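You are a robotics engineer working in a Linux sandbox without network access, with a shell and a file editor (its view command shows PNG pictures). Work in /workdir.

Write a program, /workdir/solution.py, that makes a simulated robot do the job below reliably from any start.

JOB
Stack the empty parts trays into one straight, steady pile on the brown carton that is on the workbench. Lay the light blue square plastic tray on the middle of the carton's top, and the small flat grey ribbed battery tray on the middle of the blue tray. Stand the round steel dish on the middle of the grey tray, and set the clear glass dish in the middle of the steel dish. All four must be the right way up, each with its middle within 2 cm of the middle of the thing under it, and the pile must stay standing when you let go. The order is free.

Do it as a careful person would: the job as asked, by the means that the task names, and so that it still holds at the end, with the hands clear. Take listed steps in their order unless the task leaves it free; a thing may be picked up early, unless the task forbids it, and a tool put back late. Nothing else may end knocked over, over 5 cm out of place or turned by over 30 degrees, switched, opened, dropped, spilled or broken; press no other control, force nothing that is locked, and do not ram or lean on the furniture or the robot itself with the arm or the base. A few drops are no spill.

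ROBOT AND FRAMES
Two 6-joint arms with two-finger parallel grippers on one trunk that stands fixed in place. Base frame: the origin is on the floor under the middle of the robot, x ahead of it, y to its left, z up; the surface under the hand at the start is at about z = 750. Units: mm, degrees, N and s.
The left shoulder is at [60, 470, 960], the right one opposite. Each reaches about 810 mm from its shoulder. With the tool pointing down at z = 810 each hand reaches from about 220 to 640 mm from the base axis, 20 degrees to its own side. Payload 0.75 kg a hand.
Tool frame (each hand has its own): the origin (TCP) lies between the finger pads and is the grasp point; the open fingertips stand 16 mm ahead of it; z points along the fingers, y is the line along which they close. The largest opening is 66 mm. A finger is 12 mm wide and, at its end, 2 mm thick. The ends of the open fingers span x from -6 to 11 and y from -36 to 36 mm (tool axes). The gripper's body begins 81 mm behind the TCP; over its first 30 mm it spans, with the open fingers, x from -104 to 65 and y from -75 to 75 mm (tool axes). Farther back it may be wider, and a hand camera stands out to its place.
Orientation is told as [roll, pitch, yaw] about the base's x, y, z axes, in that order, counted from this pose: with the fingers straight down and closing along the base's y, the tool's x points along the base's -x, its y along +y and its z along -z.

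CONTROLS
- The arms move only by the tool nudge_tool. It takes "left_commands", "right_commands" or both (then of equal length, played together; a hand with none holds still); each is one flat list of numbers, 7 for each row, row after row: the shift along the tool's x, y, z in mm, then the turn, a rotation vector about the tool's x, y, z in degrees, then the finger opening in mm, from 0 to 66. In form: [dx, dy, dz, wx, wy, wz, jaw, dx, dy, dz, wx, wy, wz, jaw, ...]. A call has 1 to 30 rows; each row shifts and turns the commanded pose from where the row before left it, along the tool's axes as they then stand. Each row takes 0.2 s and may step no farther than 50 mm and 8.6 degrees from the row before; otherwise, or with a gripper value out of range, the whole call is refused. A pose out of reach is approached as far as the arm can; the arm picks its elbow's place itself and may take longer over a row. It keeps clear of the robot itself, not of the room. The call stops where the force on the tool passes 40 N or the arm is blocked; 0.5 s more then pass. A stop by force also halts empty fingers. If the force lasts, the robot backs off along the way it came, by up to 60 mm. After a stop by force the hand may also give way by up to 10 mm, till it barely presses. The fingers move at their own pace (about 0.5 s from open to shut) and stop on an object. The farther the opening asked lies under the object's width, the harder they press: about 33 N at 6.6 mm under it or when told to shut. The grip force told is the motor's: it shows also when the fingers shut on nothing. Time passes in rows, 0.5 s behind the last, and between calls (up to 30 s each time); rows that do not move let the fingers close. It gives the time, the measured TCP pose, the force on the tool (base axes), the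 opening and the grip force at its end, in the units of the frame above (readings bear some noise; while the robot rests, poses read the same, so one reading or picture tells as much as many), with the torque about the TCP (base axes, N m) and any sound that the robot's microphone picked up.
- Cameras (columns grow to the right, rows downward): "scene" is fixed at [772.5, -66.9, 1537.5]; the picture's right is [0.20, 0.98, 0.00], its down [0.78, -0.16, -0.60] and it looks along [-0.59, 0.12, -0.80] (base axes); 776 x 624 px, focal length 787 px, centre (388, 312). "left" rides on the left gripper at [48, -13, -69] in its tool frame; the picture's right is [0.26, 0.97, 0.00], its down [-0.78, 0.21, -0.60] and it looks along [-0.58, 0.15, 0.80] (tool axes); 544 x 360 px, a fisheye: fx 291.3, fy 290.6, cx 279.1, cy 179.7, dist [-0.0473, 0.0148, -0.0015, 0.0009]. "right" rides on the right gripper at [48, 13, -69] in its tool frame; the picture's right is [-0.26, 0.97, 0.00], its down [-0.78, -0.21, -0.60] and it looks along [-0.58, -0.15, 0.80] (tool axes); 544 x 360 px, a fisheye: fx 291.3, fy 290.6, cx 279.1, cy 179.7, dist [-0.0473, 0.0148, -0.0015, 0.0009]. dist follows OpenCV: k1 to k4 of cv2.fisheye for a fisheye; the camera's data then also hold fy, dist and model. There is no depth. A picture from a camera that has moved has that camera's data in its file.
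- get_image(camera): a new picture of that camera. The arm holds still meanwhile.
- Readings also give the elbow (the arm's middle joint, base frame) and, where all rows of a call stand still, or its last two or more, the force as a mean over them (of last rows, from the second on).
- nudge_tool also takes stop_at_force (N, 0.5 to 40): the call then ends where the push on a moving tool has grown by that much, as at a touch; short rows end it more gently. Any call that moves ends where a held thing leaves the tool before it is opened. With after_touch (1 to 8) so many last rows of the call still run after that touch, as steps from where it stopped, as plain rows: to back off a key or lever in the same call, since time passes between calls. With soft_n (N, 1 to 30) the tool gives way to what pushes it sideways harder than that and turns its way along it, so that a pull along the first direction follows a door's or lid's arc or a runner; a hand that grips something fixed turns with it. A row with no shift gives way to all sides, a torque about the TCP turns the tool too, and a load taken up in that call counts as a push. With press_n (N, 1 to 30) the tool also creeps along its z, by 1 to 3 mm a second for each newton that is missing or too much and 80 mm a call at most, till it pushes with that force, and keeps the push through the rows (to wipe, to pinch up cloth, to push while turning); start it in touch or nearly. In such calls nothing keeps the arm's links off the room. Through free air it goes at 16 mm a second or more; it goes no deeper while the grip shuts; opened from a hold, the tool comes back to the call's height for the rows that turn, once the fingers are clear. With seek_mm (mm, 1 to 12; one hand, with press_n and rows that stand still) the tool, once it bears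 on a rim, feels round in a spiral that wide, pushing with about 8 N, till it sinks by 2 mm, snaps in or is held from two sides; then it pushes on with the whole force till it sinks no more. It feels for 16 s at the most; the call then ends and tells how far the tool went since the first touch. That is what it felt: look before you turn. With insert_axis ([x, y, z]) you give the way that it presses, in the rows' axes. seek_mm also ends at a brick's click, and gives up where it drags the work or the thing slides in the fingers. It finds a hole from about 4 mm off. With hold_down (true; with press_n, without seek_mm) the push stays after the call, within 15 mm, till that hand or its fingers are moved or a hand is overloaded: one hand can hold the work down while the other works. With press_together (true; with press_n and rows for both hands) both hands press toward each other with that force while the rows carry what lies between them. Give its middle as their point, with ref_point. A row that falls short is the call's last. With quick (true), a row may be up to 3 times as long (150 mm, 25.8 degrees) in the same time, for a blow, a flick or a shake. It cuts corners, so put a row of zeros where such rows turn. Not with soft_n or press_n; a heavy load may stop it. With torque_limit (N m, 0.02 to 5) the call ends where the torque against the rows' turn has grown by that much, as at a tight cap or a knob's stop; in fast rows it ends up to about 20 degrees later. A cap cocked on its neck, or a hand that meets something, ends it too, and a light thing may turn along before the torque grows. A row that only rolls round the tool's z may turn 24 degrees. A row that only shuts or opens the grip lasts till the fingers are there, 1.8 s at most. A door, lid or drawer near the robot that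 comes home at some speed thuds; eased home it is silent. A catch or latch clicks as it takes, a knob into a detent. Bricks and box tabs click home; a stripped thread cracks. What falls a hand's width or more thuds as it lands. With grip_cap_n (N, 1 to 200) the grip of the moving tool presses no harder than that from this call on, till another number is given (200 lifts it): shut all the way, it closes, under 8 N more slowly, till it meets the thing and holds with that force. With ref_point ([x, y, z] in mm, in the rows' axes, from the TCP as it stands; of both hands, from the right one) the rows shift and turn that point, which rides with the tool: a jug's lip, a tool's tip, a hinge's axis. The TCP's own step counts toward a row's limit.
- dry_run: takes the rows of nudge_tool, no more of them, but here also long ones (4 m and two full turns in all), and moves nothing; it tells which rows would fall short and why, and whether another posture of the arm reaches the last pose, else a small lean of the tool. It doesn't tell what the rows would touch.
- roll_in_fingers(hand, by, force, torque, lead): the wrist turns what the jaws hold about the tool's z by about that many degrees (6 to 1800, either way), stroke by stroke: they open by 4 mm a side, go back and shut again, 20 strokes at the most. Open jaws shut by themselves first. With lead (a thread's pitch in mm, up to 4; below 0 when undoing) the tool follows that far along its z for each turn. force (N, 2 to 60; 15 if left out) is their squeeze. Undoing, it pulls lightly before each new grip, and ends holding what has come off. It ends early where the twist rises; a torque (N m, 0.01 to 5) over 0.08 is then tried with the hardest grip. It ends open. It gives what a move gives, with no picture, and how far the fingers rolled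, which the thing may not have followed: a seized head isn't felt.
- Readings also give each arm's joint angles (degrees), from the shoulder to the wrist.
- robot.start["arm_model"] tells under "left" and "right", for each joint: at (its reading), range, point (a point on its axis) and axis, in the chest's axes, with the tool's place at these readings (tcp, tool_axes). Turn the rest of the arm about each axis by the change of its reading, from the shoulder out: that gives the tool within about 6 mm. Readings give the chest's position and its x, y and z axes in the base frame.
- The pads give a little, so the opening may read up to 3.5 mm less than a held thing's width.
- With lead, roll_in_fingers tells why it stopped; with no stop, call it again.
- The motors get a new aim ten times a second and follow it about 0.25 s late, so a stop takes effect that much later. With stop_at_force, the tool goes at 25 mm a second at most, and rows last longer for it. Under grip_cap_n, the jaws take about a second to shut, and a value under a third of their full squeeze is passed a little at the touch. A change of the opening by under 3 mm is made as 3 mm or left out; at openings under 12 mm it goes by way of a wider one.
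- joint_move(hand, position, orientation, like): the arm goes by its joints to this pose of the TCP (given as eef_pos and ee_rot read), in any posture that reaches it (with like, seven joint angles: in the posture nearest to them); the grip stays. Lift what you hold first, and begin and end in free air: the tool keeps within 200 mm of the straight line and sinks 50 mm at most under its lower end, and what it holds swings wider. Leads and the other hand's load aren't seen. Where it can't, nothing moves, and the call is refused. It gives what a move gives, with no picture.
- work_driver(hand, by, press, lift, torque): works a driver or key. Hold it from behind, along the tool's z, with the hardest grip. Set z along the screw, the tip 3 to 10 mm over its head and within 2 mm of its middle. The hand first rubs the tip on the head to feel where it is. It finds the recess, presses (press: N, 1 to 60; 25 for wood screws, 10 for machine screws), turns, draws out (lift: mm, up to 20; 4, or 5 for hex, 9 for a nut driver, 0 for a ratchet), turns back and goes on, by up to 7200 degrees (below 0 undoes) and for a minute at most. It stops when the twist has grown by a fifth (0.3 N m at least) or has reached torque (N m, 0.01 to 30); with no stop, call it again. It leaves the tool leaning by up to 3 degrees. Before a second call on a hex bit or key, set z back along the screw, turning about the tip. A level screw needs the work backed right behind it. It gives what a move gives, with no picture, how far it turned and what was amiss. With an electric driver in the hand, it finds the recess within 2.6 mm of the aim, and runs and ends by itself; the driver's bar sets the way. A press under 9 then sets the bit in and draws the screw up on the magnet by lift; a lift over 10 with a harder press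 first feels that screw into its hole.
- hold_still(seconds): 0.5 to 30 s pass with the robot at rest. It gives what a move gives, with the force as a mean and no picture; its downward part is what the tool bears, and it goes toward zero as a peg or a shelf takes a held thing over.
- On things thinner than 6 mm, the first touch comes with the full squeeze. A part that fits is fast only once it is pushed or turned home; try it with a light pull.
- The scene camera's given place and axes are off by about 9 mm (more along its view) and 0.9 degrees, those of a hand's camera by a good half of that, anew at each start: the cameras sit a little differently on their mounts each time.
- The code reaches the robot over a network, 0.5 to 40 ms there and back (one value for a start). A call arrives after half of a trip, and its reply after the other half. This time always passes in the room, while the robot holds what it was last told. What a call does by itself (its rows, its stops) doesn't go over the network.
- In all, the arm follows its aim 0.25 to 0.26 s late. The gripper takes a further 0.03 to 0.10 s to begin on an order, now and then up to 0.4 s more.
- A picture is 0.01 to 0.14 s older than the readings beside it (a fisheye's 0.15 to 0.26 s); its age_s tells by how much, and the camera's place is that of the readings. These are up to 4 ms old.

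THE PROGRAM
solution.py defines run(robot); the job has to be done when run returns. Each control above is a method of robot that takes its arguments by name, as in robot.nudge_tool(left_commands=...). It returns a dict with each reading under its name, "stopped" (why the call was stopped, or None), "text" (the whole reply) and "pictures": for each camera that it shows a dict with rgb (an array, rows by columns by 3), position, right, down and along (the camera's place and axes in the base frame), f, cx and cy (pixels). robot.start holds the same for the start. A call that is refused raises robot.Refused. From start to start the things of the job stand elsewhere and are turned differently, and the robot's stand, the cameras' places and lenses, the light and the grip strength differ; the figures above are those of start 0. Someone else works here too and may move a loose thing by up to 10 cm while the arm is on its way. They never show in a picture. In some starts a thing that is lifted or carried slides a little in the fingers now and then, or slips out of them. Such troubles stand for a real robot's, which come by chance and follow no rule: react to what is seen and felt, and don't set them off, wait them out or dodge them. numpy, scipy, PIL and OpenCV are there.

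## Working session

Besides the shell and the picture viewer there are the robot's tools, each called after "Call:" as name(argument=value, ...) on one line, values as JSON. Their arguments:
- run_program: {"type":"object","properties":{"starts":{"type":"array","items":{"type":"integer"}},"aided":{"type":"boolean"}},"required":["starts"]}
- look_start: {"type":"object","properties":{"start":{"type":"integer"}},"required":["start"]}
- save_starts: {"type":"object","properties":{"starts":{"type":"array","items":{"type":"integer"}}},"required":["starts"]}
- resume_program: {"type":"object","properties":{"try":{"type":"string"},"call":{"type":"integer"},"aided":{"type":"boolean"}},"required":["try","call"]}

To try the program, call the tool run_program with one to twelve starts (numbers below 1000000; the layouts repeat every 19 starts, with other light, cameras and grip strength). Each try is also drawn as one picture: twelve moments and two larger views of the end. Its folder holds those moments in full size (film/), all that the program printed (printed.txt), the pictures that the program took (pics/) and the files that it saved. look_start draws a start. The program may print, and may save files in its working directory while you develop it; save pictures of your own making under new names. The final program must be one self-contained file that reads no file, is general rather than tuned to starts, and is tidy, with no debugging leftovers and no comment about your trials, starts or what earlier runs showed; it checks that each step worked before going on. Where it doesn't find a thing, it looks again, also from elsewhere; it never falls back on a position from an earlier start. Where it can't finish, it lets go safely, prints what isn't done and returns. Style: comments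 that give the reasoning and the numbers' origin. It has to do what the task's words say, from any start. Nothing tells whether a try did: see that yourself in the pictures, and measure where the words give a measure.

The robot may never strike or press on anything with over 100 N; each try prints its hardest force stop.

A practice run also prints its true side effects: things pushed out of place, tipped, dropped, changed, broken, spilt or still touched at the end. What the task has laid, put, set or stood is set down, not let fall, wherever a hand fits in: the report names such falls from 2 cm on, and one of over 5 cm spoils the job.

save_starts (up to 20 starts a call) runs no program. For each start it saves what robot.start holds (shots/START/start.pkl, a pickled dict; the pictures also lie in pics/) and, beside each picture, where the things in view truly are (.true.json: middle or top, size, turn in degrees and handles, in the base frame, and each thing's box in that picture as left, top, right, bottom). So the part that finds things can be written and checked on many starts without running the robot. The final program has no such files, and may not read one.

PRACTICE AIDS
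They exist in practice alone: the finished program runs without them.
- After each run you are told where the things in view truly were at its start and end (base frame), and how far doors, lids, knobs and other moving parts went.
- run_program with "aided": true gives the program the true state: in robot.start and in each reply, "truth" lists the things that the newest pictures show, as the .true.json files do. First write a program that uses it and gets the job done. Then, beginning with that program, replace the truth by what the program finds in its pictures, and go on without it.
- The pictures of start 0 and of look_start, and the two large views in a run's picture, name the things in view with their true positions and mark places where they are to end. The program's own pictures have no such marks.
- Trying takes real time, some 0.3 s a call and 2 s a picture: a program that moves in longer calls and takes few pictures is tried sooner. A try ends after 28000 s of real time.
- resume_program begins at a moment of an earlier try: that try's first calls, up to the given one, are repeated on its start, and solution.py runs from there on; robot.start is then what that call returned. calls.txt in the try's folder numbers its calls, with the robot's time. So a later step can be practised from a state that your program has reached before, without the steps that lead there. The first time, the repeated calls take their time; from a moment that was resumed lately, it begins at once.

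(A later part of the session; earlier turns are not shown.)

```bash
cd /workdir; wc -l src/*; cat src/60_job.py
```

```text
   88 src/10_geometry.py
  169 src/20_things.py
  249 src/30_vision.py
  198 src/40_arm.py
   97 src/50_plan.py
  554 src/60_job.py
 1355 total
# ---------------------------------------------------------------------------------------------------------------------
# The job

TRIES = 8                   # for each layer: room for several mishaps and a detour over a free spot
ON_PILE = BENCH + 45        # higher than the reel, lower than the carton
PINCH = level(3.5, 0, 12)   # where the pads bear, in the tool frame; a held thing slides and turns about this


class Hold:
    """A thing in the fingers. taken (as it was gripped or last slid) and pose (as last seen) are in the tool frame."""

    def __init__(self, arm, thing, origin, taken, way_out):
        self.arm, self.thing, self.origin, self.way_out = arm, thing, origin, way_out
        self.taken = self.pose = taken
        self.score = 0.7
        self.view = None


class Job:
    def __init__(self, robot):
        self.robot = robot
        self.arms = [Arm(robot, side) for side in ('left', 'right')]
        self.either = dict.fromkeys(self.arms, 0)
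        self.where = {}             # thing -> pose where it was last seen or left
        self.pile = [CARTON]        # the layers that are in place
        self.handled = set()        # these may have been left, or have fallen, on the pile
        self.lost = set()           # these have to be searched for
        self.failed = []            # plans for the present layer that have not worked out
        self.scene_shift = None     # how far the scene camera is off from the hands' cameras
        self.held = None
        self.tries = dict.fromkeys(ORDER, 0)

    # Moving about.

    def skyline(self):
        """The highest top on the bench; at least that of the blue tray on its reel, seen or not."""
        return max([BENCH + REEL.height + BLUE.height] + [pose.p[2] + thing.height for thing, pose in self.where.items()
                                                          if not (self.held and thing is self.held.thing)])

    def travel(self, arm, pose, jaw=None):
        """Up, across and down, 30 mm over everything: the arm may sag by 10 mm and what it holds may droop."""
        hang = arm.tool.p[2] - self.held.thing.body(arm.tool @ self.held.pose)[:, 2].min() if self.held else 20
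        height = max(self.skyline() + hang + 30, min(arm.tool.p[2], pose.p[2]))
        speed = 110 if self.held else 200
        if arm.tool.beside(pose) > 25 or np.abs(pose.minus(arm.tool)[3:]).max() > 15:
            if arm.tool.p[2] < height - 5:
                arm.move(arm.tool.raised(height - arm.tool.p[2]), speed=80, within=8)
            if pose.p[2] < height - 5:
                arm.move(pose.raised(height - pose.p[2]), jaw, speed)
                speed = 80
        arm.move(pose, jaw, speed)

    def park(self, arm):
        """To its own side, out of the way of the other arm and of the scene camera."""
        pose = Pose(DOWN, [310, 400 * arm.sign, 960])
        if arm.tool.beside(pose) > 30 and not (self.held and self.held.arm is arm):
            self.travel(arm, pose, 66)

    def look_at(self, arm, point, distance, swing=0):
        self.park(next(other for other in self.arms if other is not arm))
        self.travel(arm, look_pose(arm, np.array(point, float), distance, swing), 66)
        return arm.look()

    def arm_near(self, y):
        return self.arms[int(y < 0)]

    # Finding things.

    def scene(self):
        picture = self.robot.get_image(camera='scene')['pictures']['scene']
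        view = View(picture, camera_of(picture).moved((0, 0, 0) if self.scene_shift is None else self.scene_shift))
        view.wood = view.bench_tint()
        return view

    def sightings(self, view, thing):
        """(fit, height of its support) for everything in the picture that may be this thing, best first."""
        places = [(BENCH, WORKSPACE, False)]
        if thing is BLUE:
            places.append((BENCH + REEL.height, WORKSPACE, False))
        if thing in self.handled:
            for layer in self.pile:
                at = self.where[layer].p
                region = at[:2] + np.outer([-1, 1], [layer.radius] * 2)
                places.append((at[2] + layer.seat, region, layer is not CARTON))
        # The pile hides part of the carton, but its blue tray is easy to spot and tells where the carton is.
        load = [self.where[CARTON].inv() @ self.where[layer] for layer in self.pile[1:] if thing is CARTON]
        bodies = [layer.body(pose) for layer, pose in zip(self.pile[1:], load)]
        found, last = [], self.where.get(thing)
        for z, region, piled in places:
            guesses = list(likely_poses(view, thing, z, region))
            if last and abs(last.p[2] - z) < 4:
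                # Near its last place, also allow for the camera being 15 mm higher or lower than it is thought.
                near = last.p[:2] + [[-60, -60], [60, 60]]
                guesses += [last] + [at for off in (-15, 0, 15) for at in likely_poses(view, thing, z + off, near, 2)]
            if load:
                guesses += [pose @ load[0].inv() for pose in likely_poses(view, BLUE, z + CARTON.height)]
            found += [(candidate, z) for candidate in search(view, thing, z, guesses, piled, bodies)]
        return sorted(found, key=lambda pair: 0.004 * abs(pair[0].pose.p[2] - pair[1]) - quality(pair[0]))

    def note(self, thing, pose):
        """Keeps the pose; of the yaws that look alike it takes the one nearest to the yaw so far."""
        before = self.where.get(thing, pose)
        turned = before.yaw - pose.yaw
        pose = pose @ level(0, 0, 0, wrap(turned) - (0 if thing.round else wrap(turned, 180)))
        if thing is CARTON:
            self.shift_pile(pose @ before.inv())
        if thing is BLUE and thing not in self.handled and pose.p[2] > BENCH + 30:
            self.where[REEL] = level(*pose.p[:2], BENCH)
        self.where[thing] = pose

    def shift_pile(self, shift, lowest=0):
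        self.where.update({layer: shift @ self.where[layer] for layer in self.pile[lowest:] if layer in self.where})

    def survey(self, view, thing):
        """Notes roughly where the thing is; False unless the picture leaves little doubt."""
        for found, z in self.sightings(view, thing)[:1]:
            self.note(thing, level(*found.pose.p[:2], z, found.pose.yaw))
            return found.score > 0.58
        return False

    def search_views(self):
        """The scene camera with both arms out of its way, then the hands' cameras over the bench, middle first."""
        for arm in self.arms:
            self.park(arm)
        yield self.scene()
        for ys in ((0, 150, 300), (-150, -300), (450,), (-450,)):
            for x, y in itertools.product((320, 480), ys):
                yield self.look_at(self.arm_near(y), (x, y, BENCH), 320)

    def find(self, thing):
        """Searches till a likely place is borne out from close by. From afar, a weak score is worth a look."""
        checked = []
        for i, view in enumerate(self.search_views()):
            for found, z in self.sightings(view, thing):
                if found.score > (0.5 if i else 0.35) and all(found.pose.beside(other) > 40 for other in checked):
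                    checked.append(found.pose)
                    self.note(thing, level(*found.pose.p[:2], z, found.pose.yaw))
                    if self.inspect(self.arm_near(found.pose.p[1]), thing):
                        return True
        self.lost.add(thing)
        return False

    def settle(self, arm, view, thing, found, z, yaw=None):
        """Notes the thing's pose from a close view. What is known to stand level also corrects the arm's readings."""
        if z > ON_PILE:         # it may lie askew there
            self.note(thing, found.pose if found.pose.tilt > 3 else level(*found.pose.p, found.pose.yaw))
        elif thing is GLASS:    # its rim is too faint to learn from
            self.note(thing, level(*found.pose.p[:2], z))
        else:
            self.note(thing, arm.learn_level(view, found, z, yaw))

    def inspect(self, arm, thing, swing=0):
        """Measures the thing with the hand's camera from close by; returns that view, or None if it is not there.

        If it does not show, the hand looks once more from farther off and from another side. If it shows far from
        the middle of the picture, or the camera turns out to be tilted, it is looked at afresh.
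        """
        missed = False
        self.lost.add(thing)
        for looks in range(1, 6):
            before = self.where[thing]
            top = before.p + [0, 0, thing.height]
            view = self.look_at(arm, top, 150 + 1.25 * thing.radius + 80 * missed, swing + 25 * missed)
            # On the bench there are loops of cord and the like to rule out, and a bright steel rim is plain anywhere.
            # The carton and the pile's other layers are partly hidden or have less contrast.
            sure = [(found, z) for found, z in self.sightings(view, thing) if found.score > (
                0.65 if thing is STEEL or (thing is not CARTON and z < ON_PILE) else 0.48 if missed else 0.6)]
            if not sure and missed:
                return None
            missed = not sure
            if missed:
                continue
            found, z = sure[0]
            # Of a thing that has stayed in place, the yaw is known too, and shows how the hand is truly turned.
            turned = wrap(before.yaw - found.pose.yaw, 180)
            untouched = not thing.round and abs(turned) < 10 and found.pose.beside(before) < 45
            self.settle(arm, view, thing, found, z, found.pose.yaw + turned if untouched else None)
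            step = (self.where[thing].p - before.p) * [1, 1, 0]
            if self.scene_shift is None and thing is CARTON and np.linalg.norm(step) < 50:
                self.scene_shift = step
                for other in set(self.where) - {thing} - self.handled:
                    self.where[other] = self.where[other].moved(step)
            if np.linalg.norm(step) < 45 and (found.pose.tilt < 3 or looks > 1):
                self.lost.remove(thing)
                return view
        return None

    def inspect_pile(self, arm):
        """Measures every layer that shows. Unless the top one sits well from one of two sides, it is to be redone."""
        askew = [thing for thing in ORDER[len(self.pile):] if thing in self.where and self.where[thing].p[2] > ON_PILE]
        layers = self.pile + askew
        for swing in (0, -25):
            view = self.inspect(arm, CARTON, swing) or self.find(CARTON) and self.inspect(arm, CARTON, swing)
            if not view:
                raise Trouble('the pile cannot be checked, as the carton is not seen')
            for i, layer in enumerate(self.pile[1:], 1):
                rest = view.without(*(upper.body(self.where[upper]) for upper in layers[i + 1:]))
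                pose, tilt = self.where[layer], 4 if layer is GLASS else 0.9
                found = track(rest, layer, believe(pose, (4, 4, 2, tilt, tilt, 3)), True, around(pose, 6))
                # Of a covered grey tray only the corners show, which is too little to go by.
                top, plain = layer is layers[-1], found.score > 0.6 and found.seen > 0.35 and layer is not GREY
                if self.sits_well(layer, found) if top else plain:
                    self.shift_pile(level(*found.pose.p[:2], pose.p[2], found.pose.yaw) @ pose.inv(), i)
                    if top:
                        return
            if askew or self.pile == [CARTON]:
                return
        top = self.pile.pop()
        raise Trouble(f'the {top} does not sit well on the {top.under}')

    def sits_well(self, thing, found):
        """Within half of the 20 mm allowed, at its height, and level; the glass may lean a little in the steel's flare.

        Since each new grip is a risk too, 16 mm will do from the third try on.
        """
        under = self.where[thing.under]
        slack = 1 if self.tries[thing] < 3 else 1.6
        off, high = found.pose.beside(under), found.pose.p[2] - under.p[2] - thing.under.seat
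        return (found.score > 0.45 and off < 10 * slack and abs(high) < 5 * slack
                and found.pose.tilt < (8 if thing is GLASS else 4.5) * slack)

    # Planning.

    def seat_goals(self, thing):
        """The thing's seats with their costs. The blue tray's yaw fixes that of the grey one, so it also bears the
        cost of bringing that; and it had best lie square with the carton, as every sixth seat does."""
        goals = seats(thing, self.where[thing.under])
        if thing is not BLUE or GREY not in self.where:
            return [(goal, 0) for goal in goals]
        onward = [best_plan(self.either, GREY, self.where[GREY], [(seat, 0) for seat in seats(GREY, goal)], self.where)
                  for goal in goals[:12]]   # the other twelve look the same
        return [(goal, min(onward[i % 12].cost, 9) + 1.5 * (i % 6 > 0)) for i, goal in enumerate(goals)]

    def free_spots(self, thing, near):
        """Places on the bench with room for the thing and a finger, nearest first."""
        view = self.scene()
        spots = [np.array([x, y, BENCH]) for x in range(250, 560, 20) for y in range(-400, 401, 20)]
        taken = []
        for spot in sorted(spots, key=lambda spot: np.linalg.norm(spot[:2] - near)):
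            if (all(np.linalg.norm(spot - other) > 50 for other in taken)
                    and all(other.gap(at.raised(BENCH - at.p[2]), [spot])[0] > thing.radius + 25
                            for other, at in self.where.items() if other is not thing)
                    and is_bare(view, spot, thing.radius + 15)):
                taken.append(spot)
                yield spot

    def plan(self, thing, arms):
        """Straight to the pile, unless that takes both a stretched arm and a steep lean (together a cost of 6.5).

        Then it may be better to go by way of a free spot in front of the robot, where either arm can take over.
        """
        start, goals = self.where[thing], self.seat_goals(thing)
        direct = best_plan(arms, thing, start, goals, self.where, self.failed)
        if direct.cost - min(extra for _, extra in goals) < 6.5:
            return direct
        stops = []
        for spot in itertools.islice(self.free_spots(thing, (330, 0)), 4):
            for yaw in range(0, 180, 180 if thing.round else 30):
                onward = best_plan(self.either, thing, level(*spot, yaw), goals, self.where).cost
                if onward < direct.cost - 2:
                    stops += [(level(*spot, yaw + more), onward) for more in range(0, 360, 30 if thing.round else 180)]
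        detour = best_plan(arms, thing, start, stops, self.where, self.failed)
        return detour if detour.cost < direct.cost + 2 else direct

    # Taking and holding.

    def pick(self, plan, thing):
        """Steers the fingertips by sight to 5 mm over the wall, goes down astride it, pinches it and lifts."""
< truncated lines 276-280 >
...ng]
            return (pose @ plan.grasp).moved(pose.R @ plan.way_out * (grip.depth + gap))

        self.travel(arm, above(18), grip.opening)
        for gap in (18, 5, 5, 5):
            if gap < 18:
                arm.move(above(gap), speed=40, within=1.5)
            view, pose = arm.look(), self.where[thing]
            tilt = 0.5 if thing is GLASS else 1.5
            found = track(view, thing, believe(pose, (7, 7, 3, tilt, tilt, 3)), piled, around(pose, 8))
            if found.score < thing.sure or spread(found.weight) > 3 or found.pose.beside(pose) > 22:
                raise Trouble(f'the {thing} is no longer under the hand')
            self.settle(arm, view, thing, found, pose.p[2])
            if gap == 5 and arm.tool.beside(above(gap)) < 3:
                break
        # The aim lies 1.5 mm deep, because friction lets the arm stop short by about that much.
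        goal = above(-grip.depth - 1.5)
        arm.move(goal, speed=30, touching=True)
        if arm.tool.p[2] > goal.p[2] + 4 + grip.depth / 3:
            raise Trouble(f'the fingers did not get down beside the wall of the {thing}')
        arm.set_jaw(grip.shut)
        self.handled.add(thing)
        # The jaws centre the thing between them, but how deep they have it is as it came out.
        taken = plan.grasp.inv()
        taken.p[2] = (arm.tool.inv() @ self.where[thing]).p[2]
        self.held = Hold(arm, thing, self.where[thing], taken, plan.grasp.R.T @ plan.way_out)
        # The steel is too thin to be told from nothing for certain; there the picture after the lift decides alone.
        if not grip.width[0] < arm.opening < grip.width[1] and thing is not STEEL:
            self.let_go(self.held.origin.p[2])
            raise Trouble(f'the fingers shut to {arm.opening:.1f} mm, which is not the {thing}')
        arm.move(arm.tool.raised(22), speed=40, within=8)
        self.confirm_hold()

    def check_hold(self):
        """Measures how the thing sits in the fingers now, and keeps the view; False if it is not seen there.

        It is taken to sit as it was gripped unless the picture clearly fits better if it has slid, which it can do
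        along the pads (x and z) and about the line of closing (y). A poor fit may come from its moving just then,
        so the hand waits and looks again, and is content with less each time.
        """
        held = self.held
        for least in (held.score - 0.15, 0.55, 0.45):
            view, tool = held.arm.look(), held.arm.tool
            pinch, taken = tool @ PINCH, tool @ held.taken
            firm = track(view, held.thing, believe(taken, (2.5, 0.7, 1.5, 2, 1.5, 1), pinch), True)
            slides = [pinch @ level(0, 0, 0).moved((x, 0, z, 0, angle, 0)) @ PINCH.inv() @ held.taken
                      for x, z, angle in itertools.product((-6, 0, 6), (0, 5), (-12, 0, 12))]
            slid = track(view, held.thing, believe(taken, (5, 1, 4, 4, 6, 2), pinch), True,
                         slides if firm.score < held.score - 0.08 else [firm.pose])
            found = slid if slid.score > firm.score + 0.06 else firm
            if found.score > least:
                held.pose, held.score = tool.inv() @ found.pose, max(found.score, 0.7)
                held.taken = held.pose if found is slid else held.taken
                held.view = view
                return True
            held.arm.set_jaw(held.thing.grip.shut)
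        return False

    def confirm_hold(self):
        if not self.check_hold():
            raise Trouble(f'the {self.held.thing} is not seen in the fingers')

    def over(self, goal, height):
        """The tool's pose that has the held thing level at that height over its goal."""
        return goal.raised(height) @ self.held.pose.inv()

    def choose_goal(self, goals):
        """The goal that is most comfortable with the present grasp, and whether it is in reach (else the first)."""
        arm, thing = self.held.arm, self.held.thing
        costs = [grasp_cost(arm, thing, goal, self.held.pose.inv(), self.where) + extra
                 if easy_way(arm, arm.tool, self.over(goal, 0)) else np.inf for goal, extra in goals]
        return goals[np.argmin(costs)][0], min(costs) < np.inf

    # Setting down.

    def marks(self):
        """The layers by which the pile is sighted, each with the last view less whatever covers that layer."""
        held = self.held
        for mark in {BLUE: [CARTON], GLASS: [BLUE, STEEL]}.get(held.thing, [BLUE, CARTON]):
            covers = [layer.body(self.where[layer]) for layer in self.pile[self.pile.index(mark) + 1:]]
            if mark is not STEEL:   # that is seen through the glass
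                covers.append(held.thing.body(held.arm.tool @ held.pose))
            yield mark, held.view.without(*covers)

    def sight_pile(self, weight):
        """Corrects the pile's place by a new picture; returns the new weight, or None if the picture disagrees.

        The pictures on the way down add up, since one alone may show the pile's edges in only one direction.
        Between them the readings drift by about a millimetre.
        """
        self.confirm_hold()
        fixed = False
        for mark, view in self.marks():
            if mark is CARTON and fixed:
                break
            before = self.where[mark]
            belief = Belief(before, loosened(weight, (1.2, 1.2, 1, 0.3, 0.3, 0.5)))
            found = track(view, mark, belief, True, around(before, 7))
            if found.seen > 0.08 and found.score > mark.sure:
                self.shift_pile(level(*found.pose.p[:2], before.p[2], found.pose.yaw) @ before.inv())
                weight, fixed = found.weight, spread(found.weight) < 2
            elif found.seen > 0.08 and not fixed:
                return None
        return weight

    def vantage(self, goal):
        """A tool pose 50 mm over the goal, but so far aside that the held thing leaves the pile's edges in view."""
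        arm, thing = self.held.arm, self.held.thing
        mark = CARTON if thing is BLUE else BLUE
        blind = self.held.view.without(thing.body(self.held.view.camera @ arm.mount.inv() @ self.held.pose))

        def shown(pile):
            """The share of the edges in view that runs in the direction in which there are fewest."""
            along = mark.top[blind.free(blind.project(pile(mark.top[:, :3]))), 3:5]
            return np.linalg.eigvalsh(along.T @ along)[0] / len(mark.top)

        def worth(offset):
            """Half a side in each direction is enough, even if the pile is 10 mm off; then near and easy is best."""
            tool = self.over(goal.moved(offset), 50)
            blind.camera = tool @ arm.mount
            least = min(shown(pile) for pile in around(self.where[mark], 10))
            return min(least, 0.12) - np.linalg.norm(offset) / 2000 - min(strain(arm, tool), 20) / 200

        offsets = [(r * np.cos(a), r * np.sin(a), 0) for r in (0, 25, 50, 75) for a in np.radians(range(0, 360, 30))
                   if goal.p[0] + r * np.cos(a) - thing.radius > PLATFORM_FRONT + 15]
        return self.over(goal.moved(max(offsets, key=worth, default=(0, 0, 0))), 50)

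    def line_up(self, seat, weight, confirmed):
        """Brings the held thing to 6 mm over the rim below it; False if a picture on the way shows the pile elsewhere.

        seat is in the carton's frame. Once the pile has twice been sighted in the same place (confirmed), a poor
        picture from close over it is put down to the hand's shadow.
        """
        arm, thing = self.held.arm, self.held.thing
        rim = thing.under.height - thing.under.seat
        for gap in (25, 6, 6, 6, 6):
            close = gap == 6
            arm.move(self.over(self.where[CARTON] @ seat, rim + gap), speed=40 if close else 60,
                     within=1.5 if close else 4)
            sighted = self.sight_pile(weight)
            if sighted is None and not confirmed:
                return False
            weight = weight if sighted is None else sighted
            # What has to go in between walls has 6 mm of room at the least; a third of that is used.
            error = (arm.tool @ self.held.pose).minus(self.where[CARTON] @ seat)
            if close and np.hypot(*error[:2]) < (2 if rim else 3) and np.abs(error[3:]).max() < 3:
                break
        return True

    def lower(self, goal):
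        """Lowers the held thing till it stands; returns how far above the goal it has come to rest.

        The force reading is too coarse to feel that, but the arm stays behind its aim. The arm is soft (0.7 N a
        millimetre), so even the deepest aim presses with only some newtons.
        """
        arm = self.held.arm
        for depth in (3, 6, 9):
            aim = self.over(goal, -depth)
            arm.move(aim, speed=30, touching=True)
            if arm.tool.p[2] > aim.p[2] + 2.5:
                break
        self.check_hold()
        return (arm.tool @ self.held.pose).p[2] - goal.p[2]

    def let_go(self, z):
        """Opens just enough, and draws the fingers out along the wall; between the ribs there is the least room."""
        arm, thing, way_out = self.held.arm, self.held.thing, self.held.way_out
        pose = arm.tool @ self.held.pose
        self.where[thing], self.held = level(*pose.p[:2], z, pose.yaw), None
        arm.relax()
        arm.set_jaw(arm.opening + 6 if thing is GREY else thing.grip.opening - 4)
        arm.move(arm.tool.moved(arm.tool.R @ way_out * (thing.grip.depth + 20)), speed=40)

    def stack(self, goal):
        """Sets the held thing on the pile, which may have been moved since it was last seen."""
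        arm, thing = self.held.arm, self.held.thing
        seat, last_seen = self.where[CARTON].inv() @ goal, None
        for _ in range(5):
            before = self.where[CARTON]
            self.travel(arm, self.vantage(before @ seat))
            weight = self.sight_pile(believe(before, (7, 7, 2, 1, 1, 2)).weight)
            if weight is None or spread(weight) > 4 or self.where[CARTON].beside(before) > 22:
                # It is not there: go back the way that the thing came, so that the scene camera can see the pile.
                self.note(CARTON, before)
                self.travel(arm, self.over(self.held.origin, self.skyline() + 50 - self.held.origin.p[2]))
                if not self.survey(self.scene(), CARTON):
                    self.note(CARTON, before)
                    raise Trouble('the pile is not seen')
                goal, in_reach = self.choose_goal(self.seat_goals(thing))
                if not in_reach:
                    raise Trouble(f'the pile is out of reach as the {thing} is held')
                seat = self.where[CARTON].inv() @ goal
                continue
            confirmed, last_seen = last_seen and self.where[CARTON].beside(last_seen) < 4, self.where[CARTON]
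            if self.line_up(seat, weight, confirmed):
                # Heights are seen to about 3 mm. A grey tray caught on the blue one's wall is only 5.5 mm too high.
                goal = self.where[CARTON] @ seat
                if -6 < self.lower(goal) < (4 if thing is GREY else 6.5):
                    self.let_go(goal.p[2])
                    self.pile.append(thing)
                    return
        raise Trouble(f'the {thing} does not go down onto its seat')

    def set_aside(self, goal):
        """Sets the held thing down at goal, or on the bench if the support that was there has gone."""
        self.travel(self.held.arm, self.over(goal, 20))
        self.check_hold()
        if self.lower(goal) < -6:
            goal = level(*goal.p[:2], BENCH, goal.yaw)
            self.lower(goal)
        self.let_go(goal.p[2])

    def free_hand(self):
        """What a hand still holds goes back where it came from, or to a free spot if the pile stands there."""
        if not self.held:
            return
        thing, origin = self.held.thing, self.held.origin
        if self.held.arm.opening < thing.grip.width[0]:     # it has slipped out
            self.held = None
            self.lost.add(thing)
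            return
        goals = [(origin, 100)]     # so costly that any free spot in reach comes first
        if CARTON.gap(self.where[CARTON], thing.body(origin)).min() < 5:
            goals += [(level(*spot, yaw), 0) for spot in itertools.islice(self.free_spots(thing, origin.p[:2]), 6)
                      for yaw in range(0, 360, 30)]
        self.set_aside(self.choose_goal(goals)[0])

    # The whole.

    def add(self, thing):
        """One try at the next layer, from whatever state the last one has left."""
        self.tries[thing] += 1
        self.free_hand()
        for missing in [other for other in ORDER if other in self.lost]:
            if not self.find(missing) and missing in (CARTON, thing):
                raise Trouble(f'the {missing} is nowhere to be seen')
        # The arm that carries has to see both the pile and the thing itself, since each arm has its own errors. If
        # the close look speaks clearly for the other arm, that takes over, once.
        arm = self.plan(thing, self.either).arm or self.arm_near(self.where[thing].p[1])
        for loyalty in (1.5, np.inf):
            self.inspect_pile(arm)
            if not self.inspect(arm, thing):
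                raise Trouble(f'the {thing} is not where it was last seen')
            plan = self.plan(thing, {other: 0 if other is arm else loyalty for other in self.arms})
            if plan.arm is None:
                raise Trouble(f'neither arm can take the {thing} to the pile')
            if plan.arm is arm:
                break
            arm = plan.arm
        self.failed.append(plan)    # till it has worked
        self.pick(plan, thing)
        if plan.goal.p[2] < ON_PILE:
            self.set_aside(plan.goal)
        else:
            self.stack(plan.goal)
            self.inspect_pile(arm)
        self.failed = []

    def attempt(self, step, *arguments):
        try:
            step(*arguments)
        except (Trouble, self.robot.Refused) as trouble:
            print(f'Trouble: {trouble}.')

    def run(self):
        for arm in self.arms:
            self.attempt(self.park, arm)
        view = self.scene()
        self.lost = {thing for thing in ORDER if not self.survey(view, thing)}
        while len(self.pile) < len(ORDER) and self.tries[ORDER[len(self.pile)]] < TRIES:
            self.attempt(self.add, ORDER[len(self.pile)])
        for _ in range(3):          # nothing is held by now, unless the last try has failed
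            self.attempt(self.free_hand)
        for arm in self.arms:
            self.attempt(self.park, arm)
        for thing in ORDER[1:]:
            if thing not in self.pile or self.where[thing].beside(self.where[thing.under]) > 20:
                print(f'Not done: the {thing} is not on the middle of the {thing.under}.')


def run(robot):
    Job(robot).run()
```

```bash
cd /workdir; python3 - <<'E'
from PIL import Image
import glob
d='runs/020_start107/pics/'
names=['021_left','025_left','027_scene','030_left','035_left','040_left','045_left','049_left','076_left','080_left','082_left','085_left']
ims=[Image.open(d+n+'.png').convert('RGB') for n in names]
W,H=544,360
m=Image.new('RGB',(W*3,H*4))
for i,im in enumerate(ims):
    im=im.copy(); im.thumbnail((W,H)); m.paste(im,((i%3)*W,(i//3)*H))
m.save('/tmp/m.png')
E
```

```text
(no output)
```

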